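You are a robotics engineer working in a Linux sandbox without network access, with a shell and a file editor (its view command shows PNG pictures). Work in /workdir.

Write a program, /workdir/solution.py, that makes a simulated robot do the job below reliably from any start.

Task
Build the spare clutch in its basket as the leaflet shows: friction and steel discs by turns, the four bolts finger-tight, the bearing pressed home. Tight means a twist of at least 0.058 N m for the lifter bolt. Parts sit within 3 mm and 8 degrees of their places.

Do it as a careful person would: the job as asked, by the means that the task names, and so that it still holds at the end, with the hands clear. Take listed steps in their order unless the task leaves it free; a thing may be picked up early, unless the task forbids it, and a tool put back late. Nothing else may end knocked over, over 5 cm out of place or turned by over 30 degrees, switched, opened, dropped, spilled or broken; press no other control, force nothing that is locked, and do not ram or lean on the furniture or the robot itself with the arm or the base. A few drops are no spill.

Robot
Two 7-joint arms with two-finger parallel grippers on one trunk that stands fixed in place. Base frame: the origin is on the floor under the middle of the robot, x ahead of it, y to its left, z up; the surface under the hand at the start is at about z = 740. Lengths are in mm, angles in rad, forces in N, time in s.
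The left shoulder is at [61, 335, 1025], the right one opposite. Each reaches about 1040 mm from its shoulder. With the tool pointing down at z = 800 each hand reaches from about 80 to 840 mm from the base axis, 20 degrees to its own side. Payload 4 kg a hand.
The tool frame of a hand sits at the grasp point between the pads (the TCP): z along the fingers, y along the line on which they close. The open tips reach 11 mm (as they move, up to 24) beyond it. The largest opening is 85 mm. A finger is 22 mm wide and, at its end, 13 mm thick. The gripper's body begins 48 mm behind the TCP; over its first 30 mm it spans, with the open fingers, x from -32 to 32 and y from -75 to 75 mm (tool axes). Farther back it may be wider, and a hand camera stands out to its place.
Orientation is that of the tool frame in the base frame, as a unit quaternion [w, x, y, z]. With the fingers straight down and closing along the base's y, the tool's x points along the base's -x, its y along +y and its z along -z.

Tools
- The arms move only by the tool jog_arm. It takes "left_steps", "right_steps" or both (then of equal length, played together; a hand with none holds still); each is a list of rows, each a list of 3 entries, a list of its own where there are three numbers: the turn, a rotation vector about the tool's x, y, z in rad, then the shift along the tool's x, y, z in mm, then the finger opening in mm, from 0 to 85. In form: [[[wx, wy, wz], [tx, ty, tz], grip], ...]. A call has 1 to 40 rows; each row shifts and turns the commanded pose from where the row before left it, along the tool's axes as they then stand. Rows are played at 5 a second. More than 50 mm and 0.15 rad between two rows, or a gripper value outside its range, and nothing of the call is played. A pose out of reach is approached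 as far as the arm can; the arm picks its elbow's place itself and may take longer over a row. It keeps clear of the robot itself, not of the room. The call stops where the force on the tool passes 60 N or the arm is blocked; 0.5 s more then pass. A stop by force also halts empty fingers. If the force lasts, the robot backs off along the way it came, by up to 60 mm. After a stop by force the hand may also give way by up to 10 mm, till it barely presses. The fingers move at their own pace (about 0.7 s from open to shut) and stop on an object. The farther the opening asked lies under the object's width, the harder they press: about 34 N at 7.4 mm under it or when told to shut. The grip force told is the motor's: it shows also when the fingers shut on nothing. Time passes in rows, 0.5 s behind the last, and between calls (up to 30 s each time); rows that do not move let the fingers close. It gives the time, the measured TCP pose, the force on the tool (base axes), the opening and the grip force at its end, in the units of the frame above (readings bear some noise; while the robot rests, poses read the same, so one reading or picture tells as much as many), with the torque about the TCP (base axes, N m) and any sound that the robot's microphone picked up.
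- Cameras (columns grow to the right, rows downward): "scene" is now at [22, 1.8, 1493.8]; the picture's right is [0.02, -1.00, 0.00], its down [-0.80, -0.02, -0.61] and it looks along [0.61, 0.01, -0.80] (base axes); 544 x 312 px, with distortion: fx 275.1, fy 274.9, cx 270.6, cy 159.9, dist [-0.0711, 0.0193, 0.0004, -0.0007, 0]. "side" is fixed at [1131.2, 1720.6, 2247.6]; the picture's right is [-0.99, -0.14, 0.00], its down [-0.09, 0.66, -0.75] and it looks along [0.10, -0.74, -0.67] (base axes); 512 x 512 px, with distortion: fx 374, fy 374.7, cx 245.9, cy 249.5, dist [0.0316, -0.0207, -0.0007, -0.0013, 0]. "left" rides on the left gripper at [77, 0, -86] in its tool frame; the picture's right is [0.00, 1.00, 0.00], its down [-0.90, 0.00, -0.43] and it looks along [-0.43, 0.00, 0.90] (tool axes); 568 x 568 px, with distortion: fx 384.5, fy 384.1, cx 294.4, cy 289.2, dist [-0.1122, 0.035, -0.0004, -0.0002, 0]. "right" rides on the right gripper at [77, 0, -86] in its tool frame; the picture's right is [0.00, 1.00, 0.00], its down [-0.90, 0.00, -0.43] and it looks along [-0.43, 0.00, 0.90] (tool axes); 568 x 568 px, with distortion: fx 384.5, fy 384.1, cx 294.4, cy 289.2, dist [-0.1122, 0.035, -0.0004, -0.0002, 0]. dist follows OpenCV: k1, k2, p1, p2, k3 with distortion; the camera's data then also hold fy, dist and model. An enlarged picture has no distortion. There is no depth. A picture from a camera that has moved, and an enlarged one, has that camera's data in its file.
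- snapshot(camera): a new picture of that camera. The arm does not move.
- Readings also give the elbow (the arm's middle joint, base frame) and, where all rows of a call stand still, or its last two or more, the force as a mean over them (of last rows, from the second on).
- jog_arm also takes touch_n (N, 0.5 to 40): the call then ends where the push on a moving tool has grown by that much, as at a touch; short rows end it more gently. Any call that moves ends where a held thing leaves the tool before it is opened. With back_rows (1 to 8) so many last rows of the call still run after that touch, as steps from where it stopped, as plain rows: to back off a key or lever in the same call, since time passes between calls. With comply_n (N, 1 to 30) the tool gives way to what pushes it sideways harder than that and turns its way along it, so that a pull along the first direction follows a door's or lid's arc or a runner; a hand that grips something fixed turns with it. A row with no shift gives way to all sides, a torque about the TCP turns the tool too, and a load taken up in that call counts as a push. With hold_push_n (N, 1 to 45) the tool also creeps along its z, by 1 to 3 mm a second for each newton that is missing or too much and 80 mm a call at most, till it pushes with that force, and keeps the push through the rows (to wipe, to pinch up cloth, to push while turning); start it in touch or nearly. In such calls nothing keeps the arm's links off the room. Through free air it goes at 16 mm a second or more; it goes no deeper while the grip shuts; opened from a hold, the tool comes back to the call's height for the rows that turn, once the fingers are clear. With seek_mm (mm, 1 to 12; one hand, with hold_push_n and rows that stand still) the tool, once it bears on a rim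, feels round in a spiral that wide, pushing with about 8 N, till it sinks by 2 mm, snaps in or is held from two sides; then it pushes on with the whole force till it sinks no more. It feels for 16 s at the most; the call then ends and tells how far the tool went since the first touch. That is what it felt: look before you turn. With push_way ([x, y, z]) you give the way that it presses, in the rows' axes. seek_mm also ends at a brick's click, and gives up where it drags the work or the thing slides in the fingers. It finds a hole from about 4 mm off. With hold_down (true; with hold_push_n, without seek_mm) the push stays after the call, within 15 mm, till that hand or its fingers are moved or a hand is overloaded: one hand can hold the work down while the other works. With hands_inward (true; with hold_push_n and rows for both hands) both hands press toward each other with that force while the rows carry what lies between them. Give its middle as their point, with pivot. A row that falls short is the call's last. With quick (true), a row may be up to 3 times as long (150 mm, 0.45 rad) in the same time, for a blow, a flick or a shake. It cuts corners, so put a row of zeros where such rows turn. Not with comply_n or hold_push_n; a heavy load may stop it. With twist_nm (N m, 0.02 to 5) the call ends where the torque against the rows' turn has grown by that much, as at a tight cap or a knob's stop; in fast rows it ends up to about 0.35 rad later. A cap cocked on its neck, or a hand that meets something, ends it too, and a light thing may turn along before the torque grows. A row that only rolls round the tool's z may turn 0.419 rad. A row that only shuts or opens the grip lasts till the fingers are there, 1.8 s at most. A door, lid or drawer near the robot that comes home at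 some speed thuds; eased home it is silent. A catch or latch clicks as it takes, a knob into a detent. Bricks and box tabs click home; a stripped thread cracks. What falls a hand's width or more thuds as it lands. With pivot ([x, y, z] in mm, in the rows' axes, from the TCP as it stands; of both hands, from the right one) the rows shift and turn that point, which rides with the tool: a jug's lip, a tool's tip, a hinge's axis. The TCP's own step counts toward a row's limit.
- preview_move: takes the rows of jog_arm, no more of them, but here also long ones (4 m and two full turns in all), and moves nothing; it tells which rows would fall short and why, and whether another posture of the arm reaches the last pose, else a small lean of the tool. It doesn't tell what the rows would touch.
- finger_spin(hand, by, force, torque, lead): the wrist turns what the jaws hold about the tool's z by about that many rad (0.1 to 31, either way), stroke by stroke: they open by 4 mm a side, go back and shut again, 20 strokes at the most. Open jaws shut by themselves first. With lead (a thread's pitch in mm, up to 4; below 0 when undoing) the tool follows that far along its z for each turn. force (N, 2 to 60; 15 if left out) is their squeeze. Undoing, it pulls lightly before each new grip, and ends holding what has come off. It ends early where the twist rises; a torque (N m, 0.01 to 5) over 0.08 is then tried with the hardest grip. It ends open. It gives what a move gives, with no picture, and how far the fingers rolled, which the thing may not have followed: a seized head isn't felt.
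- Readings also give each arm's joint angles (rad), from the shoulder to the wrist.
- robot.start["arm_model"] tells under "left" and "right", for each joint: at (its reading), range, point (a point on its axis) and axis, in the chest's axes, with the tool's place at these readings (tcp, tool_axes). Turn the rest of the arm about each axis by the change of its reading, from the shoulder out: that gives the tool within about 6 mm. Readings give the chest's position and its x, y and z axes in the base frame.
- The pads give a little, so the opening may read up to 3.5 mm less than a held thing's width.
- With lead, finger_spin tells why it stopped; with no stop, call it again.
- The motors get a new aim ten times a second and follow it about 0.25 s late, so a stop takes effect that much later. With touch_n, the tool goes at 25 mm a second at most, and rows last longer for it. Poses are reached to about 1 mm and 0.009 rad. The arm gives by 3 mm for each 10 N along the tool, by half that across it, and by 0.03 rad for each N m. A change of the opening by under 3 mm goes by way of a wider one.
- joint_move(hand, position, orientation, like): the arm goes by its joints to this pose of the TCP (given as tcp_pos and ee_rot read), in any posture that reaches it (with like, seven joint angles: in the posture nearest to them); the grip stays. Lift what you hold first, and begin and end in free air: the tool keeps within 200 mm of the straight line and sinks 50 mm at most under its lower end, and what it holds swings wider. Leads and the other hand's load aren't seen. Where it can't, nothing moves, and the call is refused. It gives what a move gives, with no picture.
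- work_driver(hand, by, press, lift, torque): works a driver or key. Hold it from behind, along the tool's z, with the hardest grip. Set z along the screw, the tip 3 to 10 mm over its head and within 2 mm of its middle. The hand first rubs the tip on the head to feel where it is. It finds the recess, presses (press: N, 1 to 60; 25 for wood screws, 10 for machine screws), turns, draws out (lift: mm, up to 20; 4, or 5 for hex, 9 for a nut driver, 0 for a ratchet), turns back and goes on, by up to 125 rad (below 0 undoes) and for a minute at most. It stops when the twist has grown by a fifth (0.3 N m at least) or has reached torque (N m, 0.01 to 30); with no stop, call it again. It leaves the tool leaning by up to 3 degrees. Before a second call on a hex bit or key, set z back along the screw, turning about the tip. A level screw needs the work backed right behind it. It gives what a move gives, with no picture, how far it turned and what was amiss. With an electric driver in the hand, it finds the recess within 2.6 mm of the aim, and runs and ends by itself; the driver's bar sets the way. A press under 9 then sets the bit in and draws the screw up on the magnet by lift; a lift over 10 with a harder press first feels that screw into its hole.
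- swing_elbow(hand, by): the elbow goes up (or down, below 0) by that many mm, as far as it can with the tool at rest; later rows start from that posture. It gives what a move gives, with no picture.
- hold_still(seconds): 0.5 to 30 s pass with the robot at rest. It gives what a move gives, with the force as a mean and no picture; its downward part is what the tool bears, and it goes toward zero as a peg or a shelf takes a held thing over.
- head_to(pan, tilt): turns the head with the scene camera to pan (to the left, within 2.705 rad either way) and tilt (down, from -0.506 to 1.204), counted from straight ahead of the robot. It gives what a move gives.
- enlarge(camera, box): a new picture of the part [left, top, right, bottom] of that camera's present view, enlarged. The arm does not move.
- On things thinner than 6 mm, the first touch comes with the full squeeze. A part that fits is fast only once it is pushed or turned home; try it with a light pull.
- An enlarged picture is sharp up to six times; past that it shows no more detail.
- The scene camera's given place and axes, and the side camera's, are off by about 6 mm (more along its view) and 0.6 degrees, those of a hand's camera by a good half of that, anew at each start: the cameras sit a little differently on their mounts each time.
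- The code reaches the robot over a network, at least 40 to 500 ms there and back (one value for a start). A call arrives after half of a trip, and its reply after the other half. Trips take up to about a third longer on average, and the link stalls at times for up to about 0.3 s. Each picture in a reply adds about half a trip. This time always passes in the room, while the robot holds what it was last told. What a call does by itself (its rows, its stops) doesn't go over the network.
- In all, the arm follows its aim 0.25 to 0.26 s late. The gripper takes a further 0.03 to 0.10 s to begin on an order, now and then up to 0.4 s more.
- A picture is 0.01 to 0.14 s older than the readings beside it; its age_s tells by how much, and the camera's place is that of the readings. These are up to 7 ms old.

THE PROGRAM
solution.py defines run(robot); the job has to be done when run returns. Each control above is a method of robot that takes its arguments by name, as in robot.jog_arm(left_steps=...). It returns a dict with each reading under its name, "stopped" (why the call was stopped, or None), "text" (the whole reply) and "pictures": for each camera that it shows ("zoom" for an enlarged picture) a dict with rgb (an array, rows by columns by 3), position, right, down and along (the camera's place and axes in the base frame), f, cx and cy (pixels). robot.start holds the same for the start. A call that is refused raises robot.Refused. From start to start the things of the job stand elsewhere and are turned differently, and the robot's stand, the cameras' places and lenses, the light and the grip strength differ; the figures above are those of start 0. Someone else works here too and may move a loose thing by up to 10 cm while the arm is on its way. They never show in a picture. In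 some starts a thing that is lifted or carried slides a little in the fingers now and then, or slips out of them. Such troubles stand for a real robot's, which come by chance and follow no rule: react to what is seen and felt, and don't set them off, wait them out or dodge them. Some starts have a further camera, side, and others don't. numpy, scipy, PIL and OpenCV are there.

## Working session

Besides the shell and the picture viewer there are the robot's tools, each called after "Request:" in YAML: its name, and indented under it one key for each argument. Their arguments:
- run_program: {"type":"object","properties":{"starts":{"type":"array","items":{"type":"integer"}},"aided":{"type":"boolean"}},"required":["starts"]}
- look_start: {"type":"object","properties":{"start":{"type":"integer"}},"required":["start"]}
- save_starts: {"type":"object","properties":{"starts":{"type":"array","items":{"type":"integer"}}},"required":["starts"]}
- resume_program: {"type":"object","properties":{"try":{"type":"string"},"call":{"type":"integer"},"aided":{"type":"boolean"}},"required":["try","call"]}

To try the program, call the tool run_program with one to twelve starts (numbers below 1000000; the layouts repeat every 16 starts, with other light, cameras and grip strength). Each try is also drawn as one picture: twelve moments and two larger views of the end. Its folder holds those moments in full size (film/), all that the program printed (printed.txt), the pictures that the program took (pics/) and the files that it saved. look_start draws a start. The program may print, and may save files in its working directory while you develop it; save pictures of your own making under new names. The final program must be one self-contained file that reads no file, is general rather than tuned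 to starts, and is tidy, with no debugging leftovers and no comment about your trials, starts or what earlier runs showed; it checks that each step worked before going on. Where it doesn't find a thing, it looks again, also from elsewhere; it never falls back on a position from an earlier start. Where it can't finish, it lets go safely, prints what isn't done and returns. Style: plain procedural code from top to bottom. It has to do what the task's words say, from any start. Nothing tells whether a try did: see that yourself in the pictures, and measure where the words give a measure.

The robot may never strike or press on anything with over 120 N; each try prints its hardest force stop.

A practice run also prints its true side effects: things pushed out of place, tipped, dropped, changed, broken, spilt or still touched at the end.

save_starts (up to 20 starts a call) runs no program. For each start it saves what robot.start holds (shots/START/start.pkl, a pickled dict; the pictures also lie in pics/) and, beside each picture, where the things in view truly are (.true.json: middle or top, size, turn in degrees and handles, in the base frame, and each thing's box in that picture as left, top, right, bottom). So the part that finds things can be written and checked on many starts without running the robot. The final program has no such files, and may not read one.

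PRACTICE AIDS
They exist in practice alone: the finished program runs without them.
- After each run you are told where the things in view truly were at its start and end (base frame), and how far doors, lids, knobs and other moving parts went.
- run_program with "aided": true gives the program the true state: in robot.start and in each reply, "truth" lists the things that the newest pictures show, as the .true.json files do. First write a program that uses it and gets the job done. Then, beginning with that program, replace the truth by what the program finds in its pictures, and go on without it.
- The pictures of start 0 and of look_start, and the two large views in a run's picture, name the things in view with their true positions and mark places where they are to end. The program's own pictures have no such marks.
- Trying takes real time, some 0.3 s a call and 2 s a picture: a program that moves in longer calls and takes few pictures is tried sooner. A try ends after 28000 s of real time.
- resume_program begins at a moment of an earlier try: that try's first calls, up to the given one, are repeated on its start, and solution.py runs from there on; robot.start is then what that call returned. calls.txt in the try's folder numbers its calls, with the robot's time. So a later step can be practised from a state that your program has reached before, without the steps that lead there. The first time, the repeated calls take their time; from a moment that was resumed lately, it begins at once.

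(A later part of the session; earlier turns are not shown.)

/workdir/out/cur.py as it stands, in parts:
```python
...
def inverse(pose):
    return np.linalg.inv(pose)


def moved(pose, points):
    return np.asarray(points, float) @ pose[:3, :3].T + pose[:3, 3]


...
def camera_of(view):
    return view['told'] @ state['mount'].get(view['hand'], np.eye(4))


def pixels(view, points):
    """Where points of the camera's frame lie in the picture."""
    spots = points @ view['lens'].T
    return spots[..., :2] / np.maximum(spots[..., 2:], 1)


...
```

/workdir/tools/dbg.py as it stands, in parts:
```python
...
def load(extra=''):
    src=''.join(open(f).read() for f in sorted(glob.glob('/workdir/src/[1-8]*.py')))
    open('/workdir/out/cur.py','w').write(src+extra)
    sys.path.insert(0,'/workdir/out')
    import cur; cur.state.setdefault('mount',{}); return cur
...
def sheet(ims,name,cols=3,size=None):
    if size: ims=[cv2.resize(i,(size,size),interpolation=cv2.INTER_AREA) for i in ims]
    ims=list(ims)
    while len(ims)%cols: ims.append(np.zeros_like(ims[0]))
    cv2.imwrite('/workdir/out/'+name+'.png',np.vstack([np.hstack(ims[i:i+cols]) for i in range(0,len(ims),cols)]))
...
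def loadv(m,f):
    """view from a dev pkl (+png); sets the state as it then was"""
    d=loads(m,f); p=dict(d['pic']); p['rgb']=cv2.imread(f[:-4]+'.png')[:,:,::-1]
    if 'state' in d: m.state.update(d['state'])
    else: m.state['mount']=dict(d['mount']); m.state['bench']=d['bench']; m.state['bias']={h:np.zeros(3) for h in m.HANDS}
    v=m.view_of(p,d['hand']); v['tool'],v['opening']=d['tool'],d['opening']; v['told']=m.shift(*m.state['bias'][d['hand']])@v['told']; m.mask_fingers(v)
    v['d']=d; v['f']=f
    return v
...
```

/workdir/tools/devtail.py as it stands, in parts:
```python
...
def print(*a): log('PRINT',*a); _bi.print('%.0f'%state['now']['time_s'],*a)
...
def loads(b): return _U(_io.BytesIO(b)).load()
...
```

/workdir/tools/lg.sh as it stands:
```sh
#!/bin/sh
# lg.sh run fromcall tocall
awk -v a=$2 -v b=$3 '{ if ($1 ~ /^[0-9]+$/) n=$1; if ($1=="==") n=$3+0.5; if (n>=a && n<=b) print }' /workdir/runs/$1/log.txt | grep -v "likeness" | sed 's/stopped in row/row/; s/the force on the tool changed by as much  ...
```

```bash
cd /workdir; grep -h -B3 -A3 "seek\|sank\|spiral" runs/018_start*/log.txt | cut -c1-230 | head -40; grep -c "EXTRA" runs/018_start*/log.txt; for s in 1 2 3 4 5 6 8 10 12 13 14 15; do grep "inspect ->" runs/018_start$s/log.txt | grep -v "in=True" | cut -c1-150 | sed "s/^/$s /" | head -4; done; ls runs/018_start1/*.txt; tail -5 runs/018_start1/printed.txt
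```

```text
  line_up -> (484.2 71.0 838.4 h178.1 l0.2)
    267 669 jm r (484.1 71.5 848.7 h177.8 l0.2) w51.4/25 F[ 0  0 -1] e[-0.1  0.5 -0. ]   
    268 672 jog r (484.3 71.6 842.8 h177.8 l0.2) w51.4/25 F[0 0 0] STOP stopped in row 8 (right hand): the force on the tool changed by as much as was asked  
    269 687 jog r (482.3 69.3 838.2 h178.3 l0.7) w51.4/25 F[0 1 1] STOP stopped in row 3 (right hand): it sank and bears again, or is held from two sides  
    EXTRA {'left_mean force': [-0.04, -0.03, 0.07], 'right_mean force': [-0.18, -0.23, 7.11], "right joints allow a turn about the tool's z of": [2.793, -4.538], 'the right tool went since the first touch': [-2.7, -2.5, -4.4], 'st
    270 689 jog r (482.5 68.9 838.2 h178.2 l0.8) w60.3/0 F[ 0 -1  0]   
    271 690 jog r (482.5 67.8 851.2 h178.2 l0.8) w60.3/0 F[0 0 0]   
    272 692 jm r (468.2 75.4 927.0 h164.8 l10.0) w60.3/0 F[-1  0  1] e[0.2 0.1 0.4]   
--
  line_up -> (464.2 90.0 857.0 h-1.6 l1.7)
    322 799 jm r (464.0 89.6 869.5 h-1.6 l1.7) w10.4/25 F[0 0 1] e[-0.2 -0.4 -0.1]   
    323 801 jog r (464.2 90.2 864.0 h-1.6 l1.7) w10.4/26 F[-1  0  1] STOP stopped in row 8 (right hand): the force on the tool changed by as much as was asked  
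    324 805 jog r (464.4 88.7 857.0 h-1.6 l1.5) w10.4/26 F[ 1 -1  0] STOP stopped in row 3 (right hand): it sank and bears again, or is held from two sides  
    EXTRA {'left_mean force': [0.21, 0.23, -0.03], 'right_mean force': [-0.62, -1.51, 5.74], "right joints allow a turn about the tool's z of": [6.109, -1.222], 'the right tool went since the first touch': [0.0, -1.8, -6.8], 'stop
    325 806 jog r (464.3 88.8 857.0 h-1.6 l1.5) w17.9/0 F[0 0 0]   
    326 807 jog r (465.1 88.5 872.5 h-1.6 l1.5) w17.9/0 F[0 0 0]   
    327 808 jm r (489.1 90.1 920.8 h-0.2 l9.8) w17.9/0 F[0 0 1] e[ 0.5 -0.3  0.2]   
--
  line_up -> (585.6 -29.3 823.5 h-93.4 l0.4)
    177 508 jm r (585.3 -29.2 862.5 h-93.1 l0.3) w26.5/30 F[ 0 -1 -1] e[-0.3  0.1 -0.1]   
    178 514 jog r (585.6 -29.9 835.3 h-93.6 l0.3) w26.5/30 F[ 0 -1  0] STOP stopped in row 21 (right hand): the force on the tool changed by as much as was asked  
    179 523 jog r (585.3 -31.3 822.2 h-93.8 l1.0) w26.5/30 F[0 0 0] STOP stopped in row 3 (right hand): it sank and bears again, or is held from two sides  
    EXTRA {'left_mean force': [0.13, 0.08, -0.02], 'right_mean force': [-0.74, -1.5, 5.56], "right joints allow a turn about the tool's z of": [4.712, -2.618], 'the right tool went since the first touch': [-0.2, -1.1, -0.6], 'stop
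    180 524 jog r (585.3 -31.2 822.4 h-93.8 l1.0) w34.1/0 F[0 0 1]   
    181 526 jog r (585.6 -30.9 853.9 h-93.8 l1.0) w34.1/0 F[0 0 0]   
    182 528 jm r (589.2 -43.3 911.6 h-74.8 l9.9) w34.1/0 F[ 0 -1  1] e[ 0.2 -0.   0.3]   
--
  line_up -> (609.9 87.7 856.1 h4.0 l10.9)
    391 981 jm r (609.7 88.1 868.2 h4.1 l10.8) w10.1/24 F[-1  0  0] e[-0.2  0.4 -0.5]   
    392 983 jog r (609.7 87.2 862.9 h4.1 l10.9) w10.1/23 F[0 0 0] STOP stopped in row 9 (right hand): the force on the tool changed by as much as was asked  
    393 985 jog r (609.5 87.1 855.5 h4.1 l11.1) w10.1/24 F[1 0 0] STOP stopped in row 3 (right hand): it sank and bears again, or is held from two sides  
    EXTRA {'left_mean force': [-0.08, 0.32, 0.03], 'right_mean force': [-0.97, -0.66, 4.31], "right joints allow a turn about the tool's z of": [5.934, -0.698], 'the right tool went since the first touch': [-0.5, -0.3, -7.1], 'sto
    394 986 jog r (609.4 87.1 855.4 h4.1 l11.1) w18.0/0 F[0 1 1]   
    395 988 jog r (610.1 87.0 876.3 h4.1 l11.1) w18.0/0 F[0 0 0]   
    396 989 jm r (637.4 92.6 921.8 h15.2 l9.9) w18.0/0 F[0 0 1] e[-0.1 -0.6  0.8]   
runs/018_start1/log.txt:9
runs/018_start10/log.txt:0
runs/018_start12/log.txt:0
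runs/018_start13/log.txt:0
runs/018_start14/log.txt:0
runs/018_start15/log.txt:12
runs/018_start2/log.txt:11
runs/018_start3/log.txt:0
runs/018_start4/log.txt:0
runs/018_start5/log.txt:10
runs/018_start6/log.txt:1
runs/018_start8/log.txt:1
2   inspect -> FRICTION (444.7 69.5 796.5 h143.3 l6.0) seat (435.9 69.3 791.6 h0.2 l0.0) in=False T[[ 0.5 -0.5] z[789.0, 809.0] y-37.0 t6]
4   inspect -> None
4   inspect -> None
8   inspect -> None
8   inspect -> None
8   inspect -> None
14   inspect -> None
14   inspect -> STEEL (535.3 21.7 796.5 h-134.1 l13.0) seat (534.7 21.2 785.9 h0.0 l0.0) in=False T[[0.2 1.5] z[781.0, 817.0] y-149.0 t13]
14   inspect -> STEEL (534.6 22.5 798.6 h-133.4 l15.2) seat (534.7 21.2 785.9 h0.0 l0.0) in=False T[[-0.4  1.3] z[780.0, 821.0] y-146.0 t15]
14   inspect -> STEEL (534.8 22.2 798.5 h-90.4 l15.0) seat (534.7 21.2 785.9 h0.0 l0.0) in=False T[[-0.3  1.1] z[780.0, 822.0] y-149.0 t16]
15   inspect -> LIFTER (482.8 69.6 814.9 h-1.8 l0.1) seat (484.5 70.5 814.9 h-1.6 l0.0) in=False T[[-0.2  0.6] z[816.0, 824.0] y179.0 t0]
runs/018_start1/calls.txt
runs/018_start1/log.txt
runs/018_start1/printed.txt
1666 The clutch is built.
```

```bash
cd /workdir; for s in 1 2 5 15; do echo "## $s"; awk '/^== call.*tighten/{printf "\n"} /^== call.*true_up/{exit} /^== call.*tighten/{t=1} t&&/best_turn -> BOLT/{printf "%s %s %s | ", $6,$7,$(NF-1)} t&&/finger_spin/{for(i=1;i<=NF;i++) if($i=="rolled") printf "%s ",$(i+1)}' runs/018_start$s/log.txt; echo; done; tools/lg.sh 018_start2 143 162 170 | grep -v "pic v" | head -40; python - <<'E'
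import sys,glob
sys.path.insert(0,'tools'); import dbg
m=dbg.load()
for r in ('018_start4','018_start8'):
  seen={}
  for f in sorted(glob.glob(f'runs/{r}/v*.pkl'))[86:]:
    d=dbg.loads(m,f)
    for t in d['truth'] or []:
        if 'bolt' in t['name']: seen.setdefault((tuple(t['centre']),t['tilt']),[]).append(f[-7:-4])
  for k,v in seen.items(): print(r,k,v[:6])
E
```

```text
## 1

816.4 h-5.5 y-120.0 | 16.755/6 15.708/6 2.234/3 810.7 h16.5 y20.0 | 
816.5 h-1.7 y118.0 | 16.93/6 15.882/6 3.142/5 811.7 h33.2 y157.0 | 
816.4 h-3.7 y60.0 | 15.882/6 15.708/6 4.712/4 811.3 h-14.5 y109.0 | 
816.5 h4.1 y120.0 | 15.01/6 14.713/8 811.6 h-19.8 y157.0 | 
812.0 h19.1 y20.0 | 0.541/2 812.1 h44.5 y-19.0 | 
812.0 h37.7 y156.0 | 0.192/2 810.7 h16.5 y133.0 | 
812.0 h-7.5 y109.0 | 0.035/2 810.8 h-13.2 y102.0 | 
812.0 h-23.3 y158.0 | 0.035/2 811.8 h-23.5 y152.0 | 
## 2

816.1 h-1.0 y59.0 | 16.057/6 15.708/6 3.997/4 810.1 h38.8 y164.0 | 
816.0 h-4.2 y-122.0 | 15.184/6 15.708/6 4.154/4 0.733/2 810.5 h19.5 y-46.0 | 
816.0 h2.6 y-121.0 | 17.279/7 15.708/6 3.368/4 810.1 h-18.4 y-75.0 | 
815.9 h-3.8 y59.0 | 15.184/6 13.579/7 0.733/2 810.5 h20.0 y144.0 | 
811.5 h45.5 y165.0 | 0.367/2 810.9 h29.9 y145.0 | 
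811.5 h10.8 y-46.0 | 0.663/2 810.2 h20.6 y-95.0 | 
811.5 h-18.4 y-74.0 | 0.297/2 810.3 h-40.0 y-104.0 | 
811.5 h27.0 y144.0 | 0.192/2 811.1 h14.9 y130.0 | 
## 5

817.1 h-3.6 y0.0 | 17.977/6 15.464/7 2.182/3 811.4 h-8.2 y109.0 | 
817.1 h0.3 y-123.0 | 15.01/6 15.708/6 4.154/4 0.297/2 811.6 h16.1 y-45.0 | 
817.1 h4.5 y-58.0 | 17.104/6 12.793/7 811.9 h11.3 y17.0 | 
817.1 h-5.0 y-3.0 | 14.835/6 15.708/6 5.166/4 811.8 h13.1 y79.0 | 
812.6 h-12.3 y110.0 | 0.0/2 811.7 h-10.9 y110.0 | 
812.6 h11.8 y-45.0 | 0.471/2 811.6 h-21.4 y-84.0 | 
812.7 h24.5 y17.0 | 0.035/2 811.7 h5.3 y11.0 | 
812.7 h11.8 y79.0 | 0.663/2 811.4 h29.9 y29.0 | 
## 15

816.5 h-6.2 y0.0 | 15.882/6 15.708/6 3.264/4 811.0 h-8.3 y110.0 | 
816.6 h-5.8 y-122.0 | 15.01/6 15.708/6 4.154/4 0.314/2 811.5 h8.3 y-51.0 | 
816.5 h-3.5 y115.0 | 17.104/6 15.708/6 3.822/4 811.3 h31.6 y159.0 | 
816.5 h-2.0 y61.0 | 15.01/6 14.137/7 811.1 h-30.8 y154.0 | 
812.1 h-12.8 y110.0 | 0.559/2 811.2 h5.7 y73.0 | 
812.0 h4.7 y-51.0 | 0.471/2 811.0 h30.4 y-85.0 | 
812.1 h39.8 y160.0 | 0.035/2 811.1 h22.0 y148.0 | 
812.1 h-24.9 y155.0 | 0.035/2 810.9 h-43.2 y134.0 | 
143 436 jog l (576.4 340.4 816.3 h168.4 l0.2) w23.7/0 F[1 0 1]   
closer -> FRICTION (586.4 389.1 750.6 h21.9 l0.9) 0.66 T[[ 1.4 -0.9] z[752.0, 755.0] y-68.0 t0]
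refine -> FRICTION (586.4 389.2 750.6 h33.4 l0.9) from (586.0 389.4 751.0 h33.5 l0.0) 0.56 T[[ 1.4 -0.8] z[752.0, 755.0] y-68.0 t0]
choose_grip -> left w15 c3.6 (576.9 339.9 770.1 h168.9 l0.9)
145 448 jm l (576.6 339.6 816.3 h168.9 l0.9) w23.7/0 F[0 0 1] e[-0.3 -0.3  0.3]   
146 451 jog l (576.8 341.3 775.3 h168.9 l1.0) w23.7/0 F[0 0 0]   
147 452 jog l (576.2 340.3 770.1 h168.9 l0.9) w23.7/0 F[0 0 0]   
148 454 jm l (577.3 340.3 770.1 h168.9 l0.9) w23.7/0 F[ 0  1 -1] e[0.4 0.4 0. ]   
149 455 jog l (577.2 340.2 769.9 h168.9 l0.9) w15.8/22 F[0 0 0]   
pick -> left
150 457 jog l (577.4 339.9 818.4 h168.9 l0.9) w15.8/22 F[0 0 0]   
151 461 jm l (445.9 20.6 855.5 h-168.1 l0.3) w15.6/22 F[0 0 0] e[-0.8  0.1  0.1]   
check_hold (435.4 69.4 835.5 h44.9 l0.3)
check_hold -> (438.4 69.0 834.5 h40.0 l0.4) [ 0.5  0.1  0.6 -0.6 -0.4  2.3]0.47 [-2.2  0.2 -3.3 -0.4 -5.1 -1.2]0.11 [-1.4  0.8  1.4  0.5  0.2  5. ]0.66 T[[1.4 0. ] z[836.
line_up -> (447.8 21.9 812.8 h-162.9 l0.5)
153 465 jm l (448.1 22.3 843.1 h-163.0 l0.4) w15.6/22 F[0 0 1] e[ 0.3  0.4 -0.7]   
154 467 jog l (447.8 21.6 838.9 h-163.0 l0.4) w15.6/22 F[ 1  0 -1]   
155 468 jog l (447.9 21.4 839.2 h-163.0 l0.5) w21.2/0 F[ 0 -1  0]   
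156 470 jog l (448.2 21.6 855.9 h-163.0 l0.4) w21.7/0 F[1 0 0]   
157 471 jm l (424.2 63.0 910.5 h-150.0 l10.0) w21.7/0 F[0 0 0] e[-0.6  0.1  0.2]   
best_turn -> FRICTION (435.4 69.9 792.8 h-1.1 l1.1) 0.27 T[[-0.6 -0.1] z[787.0, 790.0] y-135.0 t0]
159 480 jm l (442.4 80.0 909.9 h59.9 l9.7) w21.7/0 F[0 0 0] e[ 0.1 -0.4 -0.4]   
best_turn -> FRICTION (435.2 68.6 790.2 h0.1 l3.2) 0.24 T[[-0.7 -1.4] z[787.0, 790.0] y-135.0 t0]
best_turn -> FRICTION (434.4 69.8 793.5 h13.3 l1.5) 0.31 T[[-1.7 -0.2] z[787.0, 790.0] y-135.0 t0]
best_turn -> FRICTION (434.4 69.2 795.7 h-15.2 l3.7) 0.27 T[[-1.7 -0.8] z[787.0, 790.0] y-135.0 t0]
best_turn -> FRICTION (434.7 68.8 800.2 h0.8 l1.4) 0.27 T[[-9.3 -1.2] z[789.0, 809.0] y-37.0 t6]
closer -> FRICTION (444.7 69.5 796.5 h143.3 l6.0) 0.63 T[[ 0.5 -0.5] z[789.0, 809.0] y-37.0 t6]
inspect -> FRICTION (444.7 69.5 796.5 h143.3 l6.0) seat (435.9 69.3 791.6 h0.2 l0.0) in=False T[[ 0.5 -0.5] z[789.0, 809.0] y-37.0 t6]
choose_grip -> left w15 c0.0 (491.8 76.9 821.4 h98.3 l6.0)
161 495 jm l (491.8 77.6 865.9 h98.2 l5.8) w21.7/0 F[0 0 1] e[-0.   0.7 -0.5]   
162 496 jog l (491.6 77.5 866.2 h98.2 l5.9) w24.8/0 F[0 0 0]   
018_start4 ((516.0, 39.0, 828.0), 0) ['087', '088', '089', '090', '091', '092']
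018_start4 ((512.0, -455.0, 747.0), 98) ['087', '088', '089', '090', '091', '092']
018_start4 ((507.0, -317.0, 751.0), 0) ['087', '088', '089', '090', '091', '092']
018_start4 ((554.0, 39.0, 828.0), 0) ['087', '088', '089', '090', '091', '092']
018_start4 ((516.0, 1.0, 863.0), 0) ['094']
018_start4 ((516.0, 1.0, 827.0), 0) ['095', '096', '097', '098', '099', '100']
018_start8 ((607.0, -225.0, 751.0), 0) ['087', '088', '089', '090', '091']
018_start8 ((751.0, -216.0, 751.0), 0) ['087']
018_start8 ((539.0, -275.0, 751.0), 0) ['087', '088', '089', '090', '091', '092']
018_start8 ((627.0, -376.0, 751.0), 0) ['087', '088', '089', '090', '091', '092']
018_start8 ((653.0, 90.0, 851.0), 1) ['088']
018_start8 ((654.0, 90.0, 828.0), 0) ['089', '090', '091', '092', '093', '094']
018_start8 ((638.0, -8.0, 750.0), 31) ['092', '093', '094', '095', '096', '097']
018_start8 ((616.0, 88.0, 863.0), 2) ['097']
018_start8 ((653.0, 89.0, 828.0), 0) ['098', '099', '100', '101']
018_start8 ((615.0, 88.0, 828.0), 0) ['098', '099', '100', '101', '102', '103']
018_start8 ((616.0, 49.0, 860.0), 0) ['101']
018_start8 ((653.0, 90.0, 828.0), 0) ['102', '103', '104', '105', '106', '107']
018_start8 ((616.0, 50.0, 828.0), 0) ['102', '103', '104', '105', '106', '107']
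```

```bash
cd /workdir; cat > out/t3.py <<'E'
import sys,glob,numpy as np,cv2
sys.path.insert(0,'tools'); import dbg
m=dbg.load(); out=[]; ims=[]
for r in ('018_start3','018_start4','018_start6','018_start8','018_start10','018_start12'):
  n=0
  for f in sorted(glob.glob(f'runs/{r}/v*.pkl')):
    d=dbg.loads(m,f)
    T=[t for t in d['truth'] or [] if 'bolt' in t['name'] and t['tilt']>20]
    if not T: continue
    v=dbg.loadv(m,f)
    for t in T:
        c=m.moved(m.inverse(m.camera_of(v)),t['centre']); u=m.pixels(v,c)
        if c[2]>50 and 40<u.min() and u.max()<v['image'].shape[0]-40 and v['clear'][int(u[1]),int(u[0])]>0:
            out.append((r,int(f[-7:-4]),t['centre'],t['tilt'],int(c[2]),d['by'][-2:]))
            if n<8 and c[2]<420:
                n+=1; h=int(30*v['lens'][0,0]/c[2]); im=cv2.imread(f[:-4]+'.png'); im=cv2.getRectSubPix(im,(2*h,2*h),tuple(map(float,u))); im=cv2.resize(im,(180,180),interpolation=cv2.INTER_CUBIC)
                cv2.putText(im,'%s:%s d%d t%d'%(r[9:],f[-7:-4],c[2],t['tilt']),(2,12),0,0.4,(0,255,255),1); ims.append(im)
import pickle; pickle.dump(out,open('out/lying.pkl','wb')); print(len(out))
dbg.sheet(ims,'a',8)
E
OMP_NUM_THREADS=1 python out/t3.py
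```

```text
96
```

View /workdir/out/a.png

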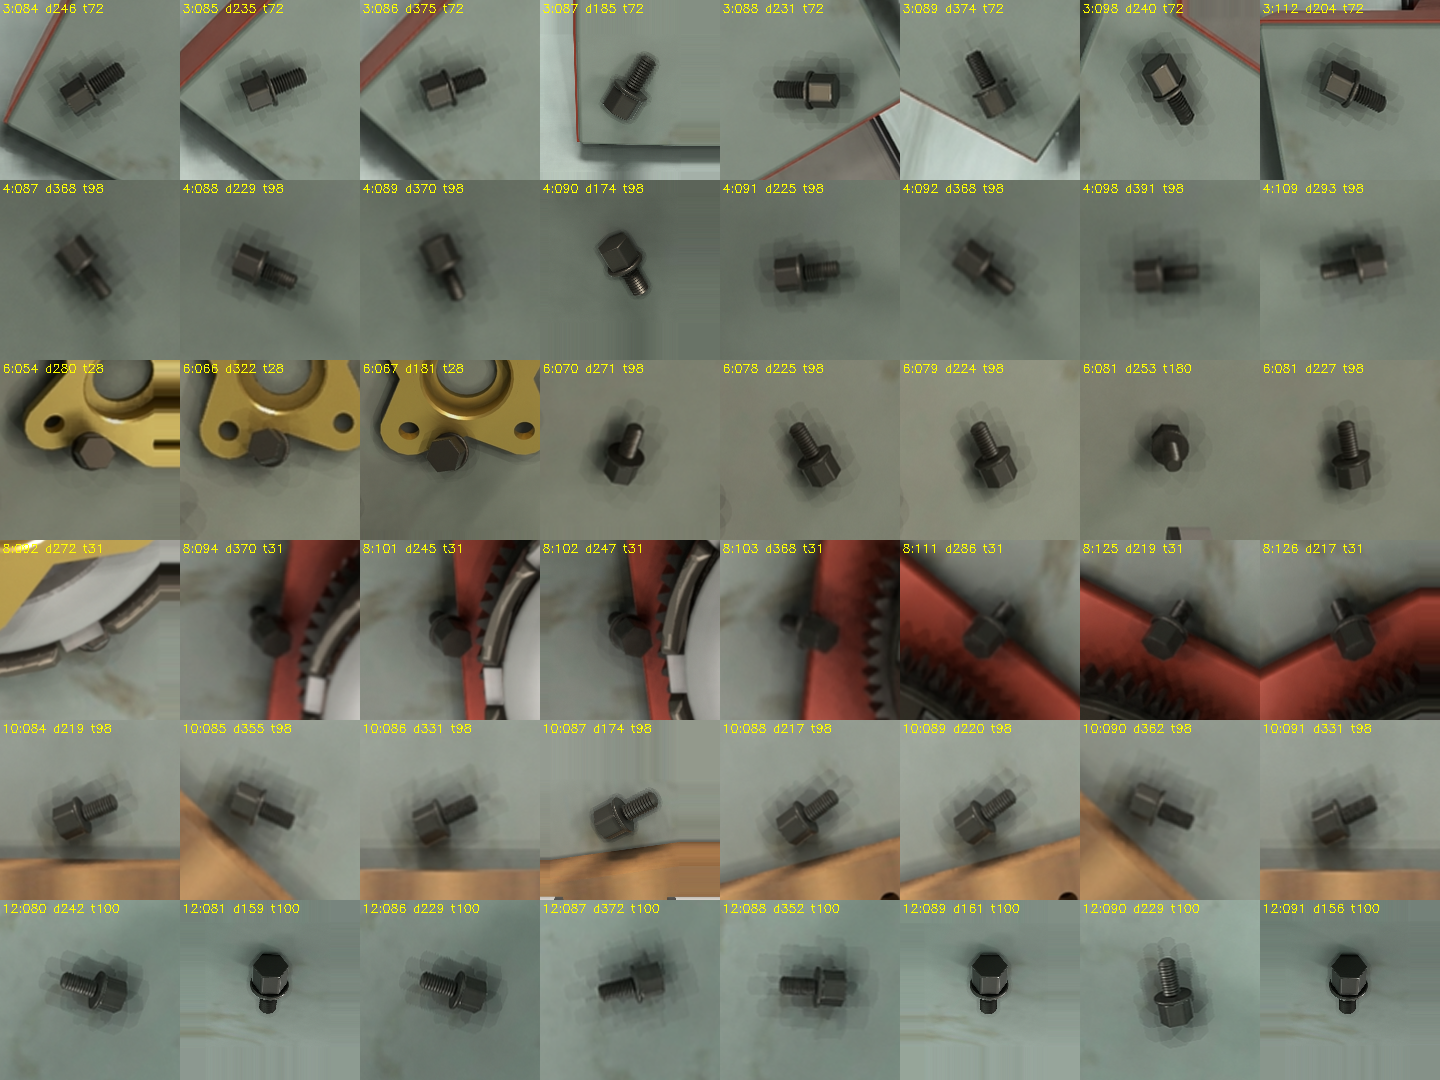

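```bash
cd /workdir; ls; wc -l src/*; cat src/10_head.py src/20_shapes.py src/25_parts.py
```

```text
__pycache__
out
pics
runs
shots
solution.py
src
start0
tools
   84 src/10_head.py
   91 src/20_shapes.py
  121 src/25_parts.py
  162 src/30_vision.py
  266 src/40_arm.py
  129 src/50_look.py
  172 src/55_find.py
  223 src/60_grasp.py
  208 src/70_job.py
 1456 total
"""Builds the spare clutch in its basket, in the order that the leaflet shows.

Lengths are in mm and poses are 4 x 4 matrices.  A part's own frame has its
origin in the middle of its underside and z along its axis; the bench frame is
the basket's, with its origin on the table top.
"""
import cv2
import numpy as np
from scipy.optimize import least_squares
from scipy.spatial.transform import Rotation

HANDS = ('left', 'right')
state = {}


class Trouble(Exception):
    """A step did not work out."""


class OutOfReach(Trouble):
    """No grip suits a part as it lies."""


# ---------------------------------------------------------------- poses

def shift(x=0.0, y=0.0, z=0.0):
    pose = np.eye(4)
    pose[:3, 3] = x, y, z
    return pose


def screw(move):
    """The pose for a shift followed by a rotation vector, six numbers in all."""
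    pose = shift(*move[:3])
    pose[:3, :3] = cv2.Rodrigues(np.array(move[3:6], float))[0]
    return pose


def turn(axis, degrees):
    return screw(np.radians(degrees) * np.eye(6)[3 + 'xyz'.index(axis)])


def inverse(pose):
    return np.linalg.inv(pose)


def moved(pose, points):
    return np.asarray(points, float) @ pose[:3, :3].T + pose[:3, 3]


def placed(pose, position):
    """The pose with its origin put at the position."""
    return shift(*(position - pose[:3, 3])) @ pose


def about(pose, move):
    """The pose shifted and turned along the base axes, about its own origin."""
    return placed(screw(move) @ pose, pose[:3, 3] + move[:3])


def rotation_vector(pose):
    return Rotation.from_matrix(pose[..., :3, :3]).as_rotvec()


def lean(pose):
    """Degrees between the pose's z and the vertical."""
    return np.degrees(np.arccos(np.clip(pose[2, 2], -1, 1)))


def heading(pose):
    return np.degrees(np.arctan2(pose[1, 0] - pose[0, 1], pose[0, 0] + pose[1, 1]))


def wrapped(degrees, period):
    return (degrees + period / 2) % period - period / 2


def apart(a, b):
    """Level distance between the origins of two poses."""
    return np.hypot(*(a[:2, 3] - b[:2, 3]))


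DOWN = turn('y', 180)


# ---------------------------------------------------------------- shapes

CELL = 0.2


def circle(radius, x=0.0, y=0.0, corners=72, first=0.0):
    angles = np.radians(first + np.arange(corners) * 360 / corners)
    return np.c_[x + radius * np.cos(angles), y + radius * np.sin(angles)]


def repeated(outline, times):
    """The closed outline that this piece makes when it is repeated round the axis."""
    piece = np.c_[outline, np.zeros(len(outline))]
    return np.vstack([moved(turn('z', 360 * k / times), piece)[:, :2] for k in range(times)])


def toothed(inner, outer, width, teeth):
    """A circle with square teeth (or slots, where outer is the smaller radius)."""
    root = np.arcsin(width / 2 / inner)
    angles = np.linspace(root, 2 * np.pi / teeth - root, 7)
    tip = np.sqrt(outer ** 2 - width ** 2 / 4)
    return repeated(np.vstack([[[tip, -width / 2], [tip, width / 2]],
                               inner * np.c_[np.cos(angles), np.sin(angles)]]), teeth)


def cells(shape, points):
    index = np.rint((points[..., :2] + shape['radius'] + 2) / CELL).astype(int)
    index = np.clip(index, 0, len(shape['top']) - 1)
    return index[..., 1], index[..., 0]


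def shape_of(*layers, dull=()):
    """Height maps and edges of a part, given as (outline, bottom, top) painted one over another.

    The layers whose numbers are in dull hide what is behind them but show no edges to rely on.
    """
    radius = max(np.hypot(*outline.T).max() for outline, _, _ in layers)
    size = int((2 * radius + 4) / CELL) + 1
    shape = dict(radius=radius, height=max(top for _, _, top in layers), walls=[],
                 bottom=np.full((size, size), 999, np.float32), top=np.full((size, size), -999, np.float32))
    for outline, bottom, top in layers:
        corners = [np.rint((outline + radius + 2) / CELL * 16).astype(np.int32)]
        cv2.fillPoly(shape['bottom'], corners, bottom if top > bottom else 999, shift=4)
        cv2.fillPoly(shape['top'], corners, top if top > bottom else -999, shift=4)
    shape['spacing'] = np.clip(radius / 25, 0.5, 2.0)
    rims = []
    for outline in [layer[0] for number, layer in enumerate(layers) if number not in dull]:
        sides = np.roll(outline, -1, 0) - outline
        run = np.r_[0, np.cumsum(np.hypot(*sides.T))]
        at = np.arange(0.5, int(run[-1] / shape['spacing'])) * run[-1] / int(run[-1] / shape['spacing'])
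        side = np.searchsorted(run, at) - 1
        along = sides[side] / np.hypot(*sides[side].T)[:, None]
        points = outline[side] + along * (at - run[side])[:, None]
        outward = 0.35 * np.c_[along[:, 1], -along[:, 0]]
        for face, sign in (('top', 1), ('bottom', -1)):
            inside, outside = (sign * shape[face][cells(shape, points + way * outward)] for way in (-1, 1))
            proud, sunk = np.maximum(inside, outside), np.minimum(inside, outside)
            for level, shows in ((proud, proud - sunk > 0.05), (sunk, (proud - sunk > 2.5) & (sunk > -999))):
                rims.append(np.c_[points, sign * level, along, 0 * level][shows])
        inside, outside = cells(shape, points - outward), cells(shape, points + outward)
        low, high = np.median(shape['bottom'][inside]), np.median(shape['top'][inside])
        around_low, around_high = np.median(shape['bottom'][outside]), np.median(shape['top'][outside])
        for start, end in {(max(low, around_high), high), (low, min(high, around_low))}:
            if end - start > 4:
                shape['walls'].append((outline, np.arange(start + 1, end - 0.5, shape['spacing'])))
    shape['rims'] = np.vstack(rims)
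    shape['top'] = cv2.erode(shape['top'], np.ones((3, 3)))
    shape['bottom'] = cv2.dilate(shape['bottom'], np.ones((3, 3)))
    return shape


def edges_seen(shape, eye):
    """Points and directions of the edges that show from the eye, all in the part's frame."""
    edges = [shape['rims']]
    for outline, levels in shape['walls']:
        side, sight = np.roll(outline, -1, 0) - outline, eye[:2] - outline
        facing = side[:, 0] * sight[:, 1] > side[:, 1] * sight[:, 0]
        for x, y in outline[facing != np.roll(facing, 1)]:
            edges.append([[x, y, z, 0, 0, 1] for z in levels])
    edges = np.vstack(edges)
    sight = eye - edges[:, :3]
    sight /= np.linalg.norm(sight, axis=1, keepdims=True)
    depth = np.where(sight[:, 2] > 0, shape['height'] - edges[:, 2], edges[:, 2])
    length = np.clip(depth / (np.abs(sight[:, 2]) + 1e-6), 1, 2 * shape['radius'] + shape['height'])
    probes = edges[:, None, :3] + sight[:, None] * np.linspace(0.7, length, 22).T[..., None]
    cell = cells(shape, probes)
    covered = (probes[..., 2] < shape['top'][cell] - 0.1) & (probes[..., 2] > shape['bottom'][cell] + 0.1)
    edges = edges[~covered.any(1) & (np.abs((sight * edges[:, 3:]).sum(1)) < 0.97)]
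    return edges[:, :3], edges[:, 3:]


# ---------------------------------------------------------------- the parts

def ring(radii, levels, corners=36):
    return np.vstack([np.c_[circle(radius, corners=corners), np.full(corners, level)]
                      for radius in radii for level in levels])


def resting(middle, period, step, *ways):
    """Poses of a part at rest, for ways given as (height of its middle, lean, degrees between headings)."""
    return [shift(z=height) @ turn('z', toward) @ turn('y', slope) @ turn('z', yaw) @ shift(z=-middle)
            for height, slope, between in ways for toward in range(0, 360, between) for yaw in range(0, period, step)]


def tip_reach(opening):
    """How far the fingertips stand out beyond the TCP."""
    return np.sqrt(57 ** 2 - (opening / 2 - 6) ** 2) - 33


def grips(widths, tips, tilts, slides=(0,), rises=(0,), yaws=(0,), climb=0, cost=0):
    """Ways to hold a part, with the openings (holding, taking, letting go) in widths.

    The fingertips' middle is at one of the poses in tips, turned by a yaw about the part's axis or raised a
    little; the hand is tilted about the line on which it closes, which makes the tips climb, and slid along the pads.
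    """
    width, opening, release = widths
    return [dict(width=width, opening=opening, release=release,
                 cost=cost + 0.25 * abs(tilt) + 0.8 * abs(slide) + 0.3 * abs(yaw) + 2 * rise ** 2,
                 tool=turn('z', yaw) @ tip @ shift(z=rise + climb * np.tan(np.radians(abs(tilt))))
                 @ DOWN @ turn('y', tilt) @ shift(slide, 0, -tip_reach(width)))
            for tip in tips for tilt in either_way(*tilts) for slide in either_way(*slides)
            for yaw in either_way(*yaws) for rise in rises]


def either_way(*amounts):
    return sorted({*amounts, *(-amount for amount in amounts)}, key=abs)


def at_posts(radius, bottom, top):
    return [(circle(radius, x, y, 24), bottom, top) for x, y in POSTS]


POSTS = circle(27, corners=4, first=45)
TILTS, SLIDES = (0, 12, 24, 36, 48), (0, 3.5, 7)
RED, ORANGE, SEAL, GOLD, BLUE = (1, -0.27), (1, -0.02), (1, -0.17), (1, 0.34), (-1, 0.0)
LEAFLET = shift(243) @ turn('y', 29)
FOOT = np.array([[70, -75], [70, 75], [-70, 75], [-70, -75]])
LOBE = np.vstack([[[21, 0]], circle(9.45, *POSTS[0], corners=24, first=-22.5)[:10]])
CENTRE_LAYERS = (circle(52), 11, 13.7), (circle(39.1), 0, 4), (circle(13.2), 0, 24), (circle(8.6), 0, 0)
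ON_RACK = (13, 0, 360), (1, 0, 360), (8, 9, 45)

# What is known of each part:
#   shape, tint, paint   its edges, its colour and the points that show the colour
#   glimpse, lies        the score that is worth a closer look, and the poses in which it may lie
#   tubes                (x, y, inner, outer, bottom, top) that fill it, as an obstacle
#   period, grips        the degrees after which it looks the same, and the ways to hold it
#   entry, drop          the height over the bench at which it enters, and how far over its seat it may be let go
#   play, lean           how far beside its seat and how slanted it may end
BASKET = dict(
    shape=shape_of((FOOT, 0, 6), (circle(66), 0, 30), (circle(60), 0, 60), (circle(52), 0, 38),
                   (circle(8.25), 0, 57.5), (circle(6.7), 0, 59.5),
                   *[(circle(5.7, x, y, 6, 30), 0, 10.7) for x in (-59, 59) for y in (-64, 64)], dull=(1, 2, 3)),
    tint=RED, paint=np.array([[x, y, 6] for x in range(-66, 67, 6) for y in range(-72, 73, 6) if np.hypot(x, y) > 72]),
    tubes=[(0, 0, 0, 67, 0, 38), (0, 0, 54, 59, 0, 60), (0, 0, 0, 8.3, 0, 60)])
PLATE = dict(
    name='four-post plate',
    shape=shape_of((circle(52), 0, 5), (circle(8.6), 0, 0), *at_posts(5.5, 0, 40), *at_posts(3, 0, 25)),
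    tint=None, paint=ring([48], [5]), glimpse=0.3, lies=resting(20, 90, 6, (20, 0, 360)),
    tubes=[(0, 0, 0, 52, 0, 5)] + [(x, y, 0, 5.5, 0, 40) for x, y in POSTS],
    period=90, grips=grips((65, 78, 72), [shift(z=22) @ turn('z', 45)], TILTS[:4]),
    entry=60, drop=0, play=2.4, lean=2.5)
FRICTION = dict(
    name='friction disc', shape=shape_of((toothed(53, 58, 11, 8), 0, 3), (circle(43.1), 0, 0)),
    tint=ORANGE, paint=ring([46, 50], [3]), glimpse=0.8, lies=resting(1.5, 45, 9, *ON_RACK),
    tubes=[(0, 0, 43, 58, 0, 3)], period=45,
    grips=grips((15, 24, 21), [shift(0, y, -4) for y in (-50, 50)], (0, 8, 16, 24), rises=(0, 2, 4.2),
                yaws=(0, 4, 8, 12), climb=-4),
    entry=60, drop=26, play=2.4, lean=2.5)
STEEL = dict(
    name='steel disc', shape=shape_of((circle(53), 0, 1.6), (circle(42.5), 0, 0)),
    tint=None, paint=ring([48], [1.6]), glimpse=0.3, lies=resting(0.8, 15, 15, *ON_RACK),
    tubes=[(0, 0, 42.5, 53, 0, 1.6)], period=15,
    grips=grips((10.7, 21, 17), [shift(0, y, -3) for y in (-47.5, 47.5)], (0, 6, 12, 18), rises=(0, 1.6, 3.2),
                yaws=(0, 5), climb=-4),
    entry=60, drop=22, play=2.4, lean=2.5)
CENTRE = dict(
    name='clutch centre', shape=shape_of(*CENTRE_LAYERS, *at_posts(6.25, 0, 0)),
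    tint=None, paint=ring([46], [14]), glimpse=0.3, lies=resting(12, 90, 6, (12, 0, 360)),
    tubes=[(0, 0, 0, 52, 0, 4), (0, 0, 39, 52, 0, 14), (0, 0, 0, 13.2, 0, 24)],
    period=90, grips=grips((26.5, 42, 34), [shift(z=10)], TILTS[:4], SLIDES, climb=5),
    entry=78, drop=3, play=2.4, lean=2.5)
CORE = dict(shape=shape_of(*CENTRE_LAYERS, *at_posts(5.5, 0, 34), *at_posts(3, 0, 19)), tubes=[])
SPRING = dict(
    name='spring', shape=shape_of((circle(8.85, corners=36), 0, 32), (circle(6.4, corners=36), 0, 0)),
    tint=BLUE, paint=ring([7.5], [4, 12, 20, 28], 12), glimpse=0.8,
    lies=resting(16, 15, 15, (16, 0, 360), (9, 90, 15)), tubes=[(0, 0, 0, 9, 0, 32)],
    period=15, grips=grips((17.5, 32, 24), [shift(z=22)], TILTS, SLIDES, (0, 2.5)),
    entry=78, drop=14, play=2.4, lean=7)
LIFTER = dict(
    name='lifter plate',
    shape=shape_of((repeated(LOBE, 4), 5, 9), (circle(14.9), 0, 3), (circle(10), 0, 0), *at_posts(3.45, 0, 0)),
    tint=GOLD, paint=np.vstack([ring([18], [9], 16), ring([33], [9], 8)[1::2]]), glimpse=0.8,
    lies=resting(4.5, 90, 6, (4.5, 0, 360)),
    tubes=[(0, 0, 0, 18, 0, 9)] + [(k * x, k * y, 0, r, 5, 9) for x, y in POSTS for k, r in ((1, 9.5), (0.6, 13))],
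    period=90, grips=grips((51.3, 66, 60), [shift(z=2.5)], (0, 6, 12))
    + grips((72, 84, 80), [shift(z=3.5) @ turn('z', 45)], TILTS, SLIDES, climb=3, cost=6),
    entry=80, drop=1, play=1.4, lean=3.5)
BOLT = dict(
    name='bolt', shape=shape_of((circle(6.4, corners=36), 11.6, 13.1), (circle(5.65, corners=6), 11.6, 21.3),
                                (circle(2.95, corners=24), 0, 21.3)),
    tint='dark', paint=ring([3.5], [13, 16, 19], 8), glimpse=0.6,
    lies=resting(13, 60, 15, (13, 0, 360), (19, 0, 360)) + resting(13, 60, 30, (12, 25, 45), (6.4, 97, 15)),
    tubes=[(0, 0, 0, 6.4, 0, 13.1), (0, 0, 0, 5.7, 0, 21.3)],
    period=60, grips=grips((10, 24, 18), [shift(z=13.8)], TILTS, SLIDES, (0, 2.5), climb=3.5),
    entry=84, drop=2, play=2.4, lean=12)
BEARING = dict(
    name='bearing', shape=shape_of((circle(13.8), 0, 8), (circle(11.5), 0, 7.7), (circle(8.2), 0, 8), (circle(6), 0, 0)),
    tint=SEAL, paint=ring([9.8], [8], 24), glimpse=0.8, lies=resting(4, 15, 15, (4, 0, 360)),
    tubes=[(0, 0, 0, 14, 0, 8)], period=15, grips=grips((27, 42, 34), [shift(z=2.5)], TILTS, SLIDES, climb=3),
    entry=84, drop=2, play=2.4, lean=25)
PARTS = CENTRE, PLATE, FRICTION, STEEL, LIFTER, SPRING, BEARING, BOLT
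```

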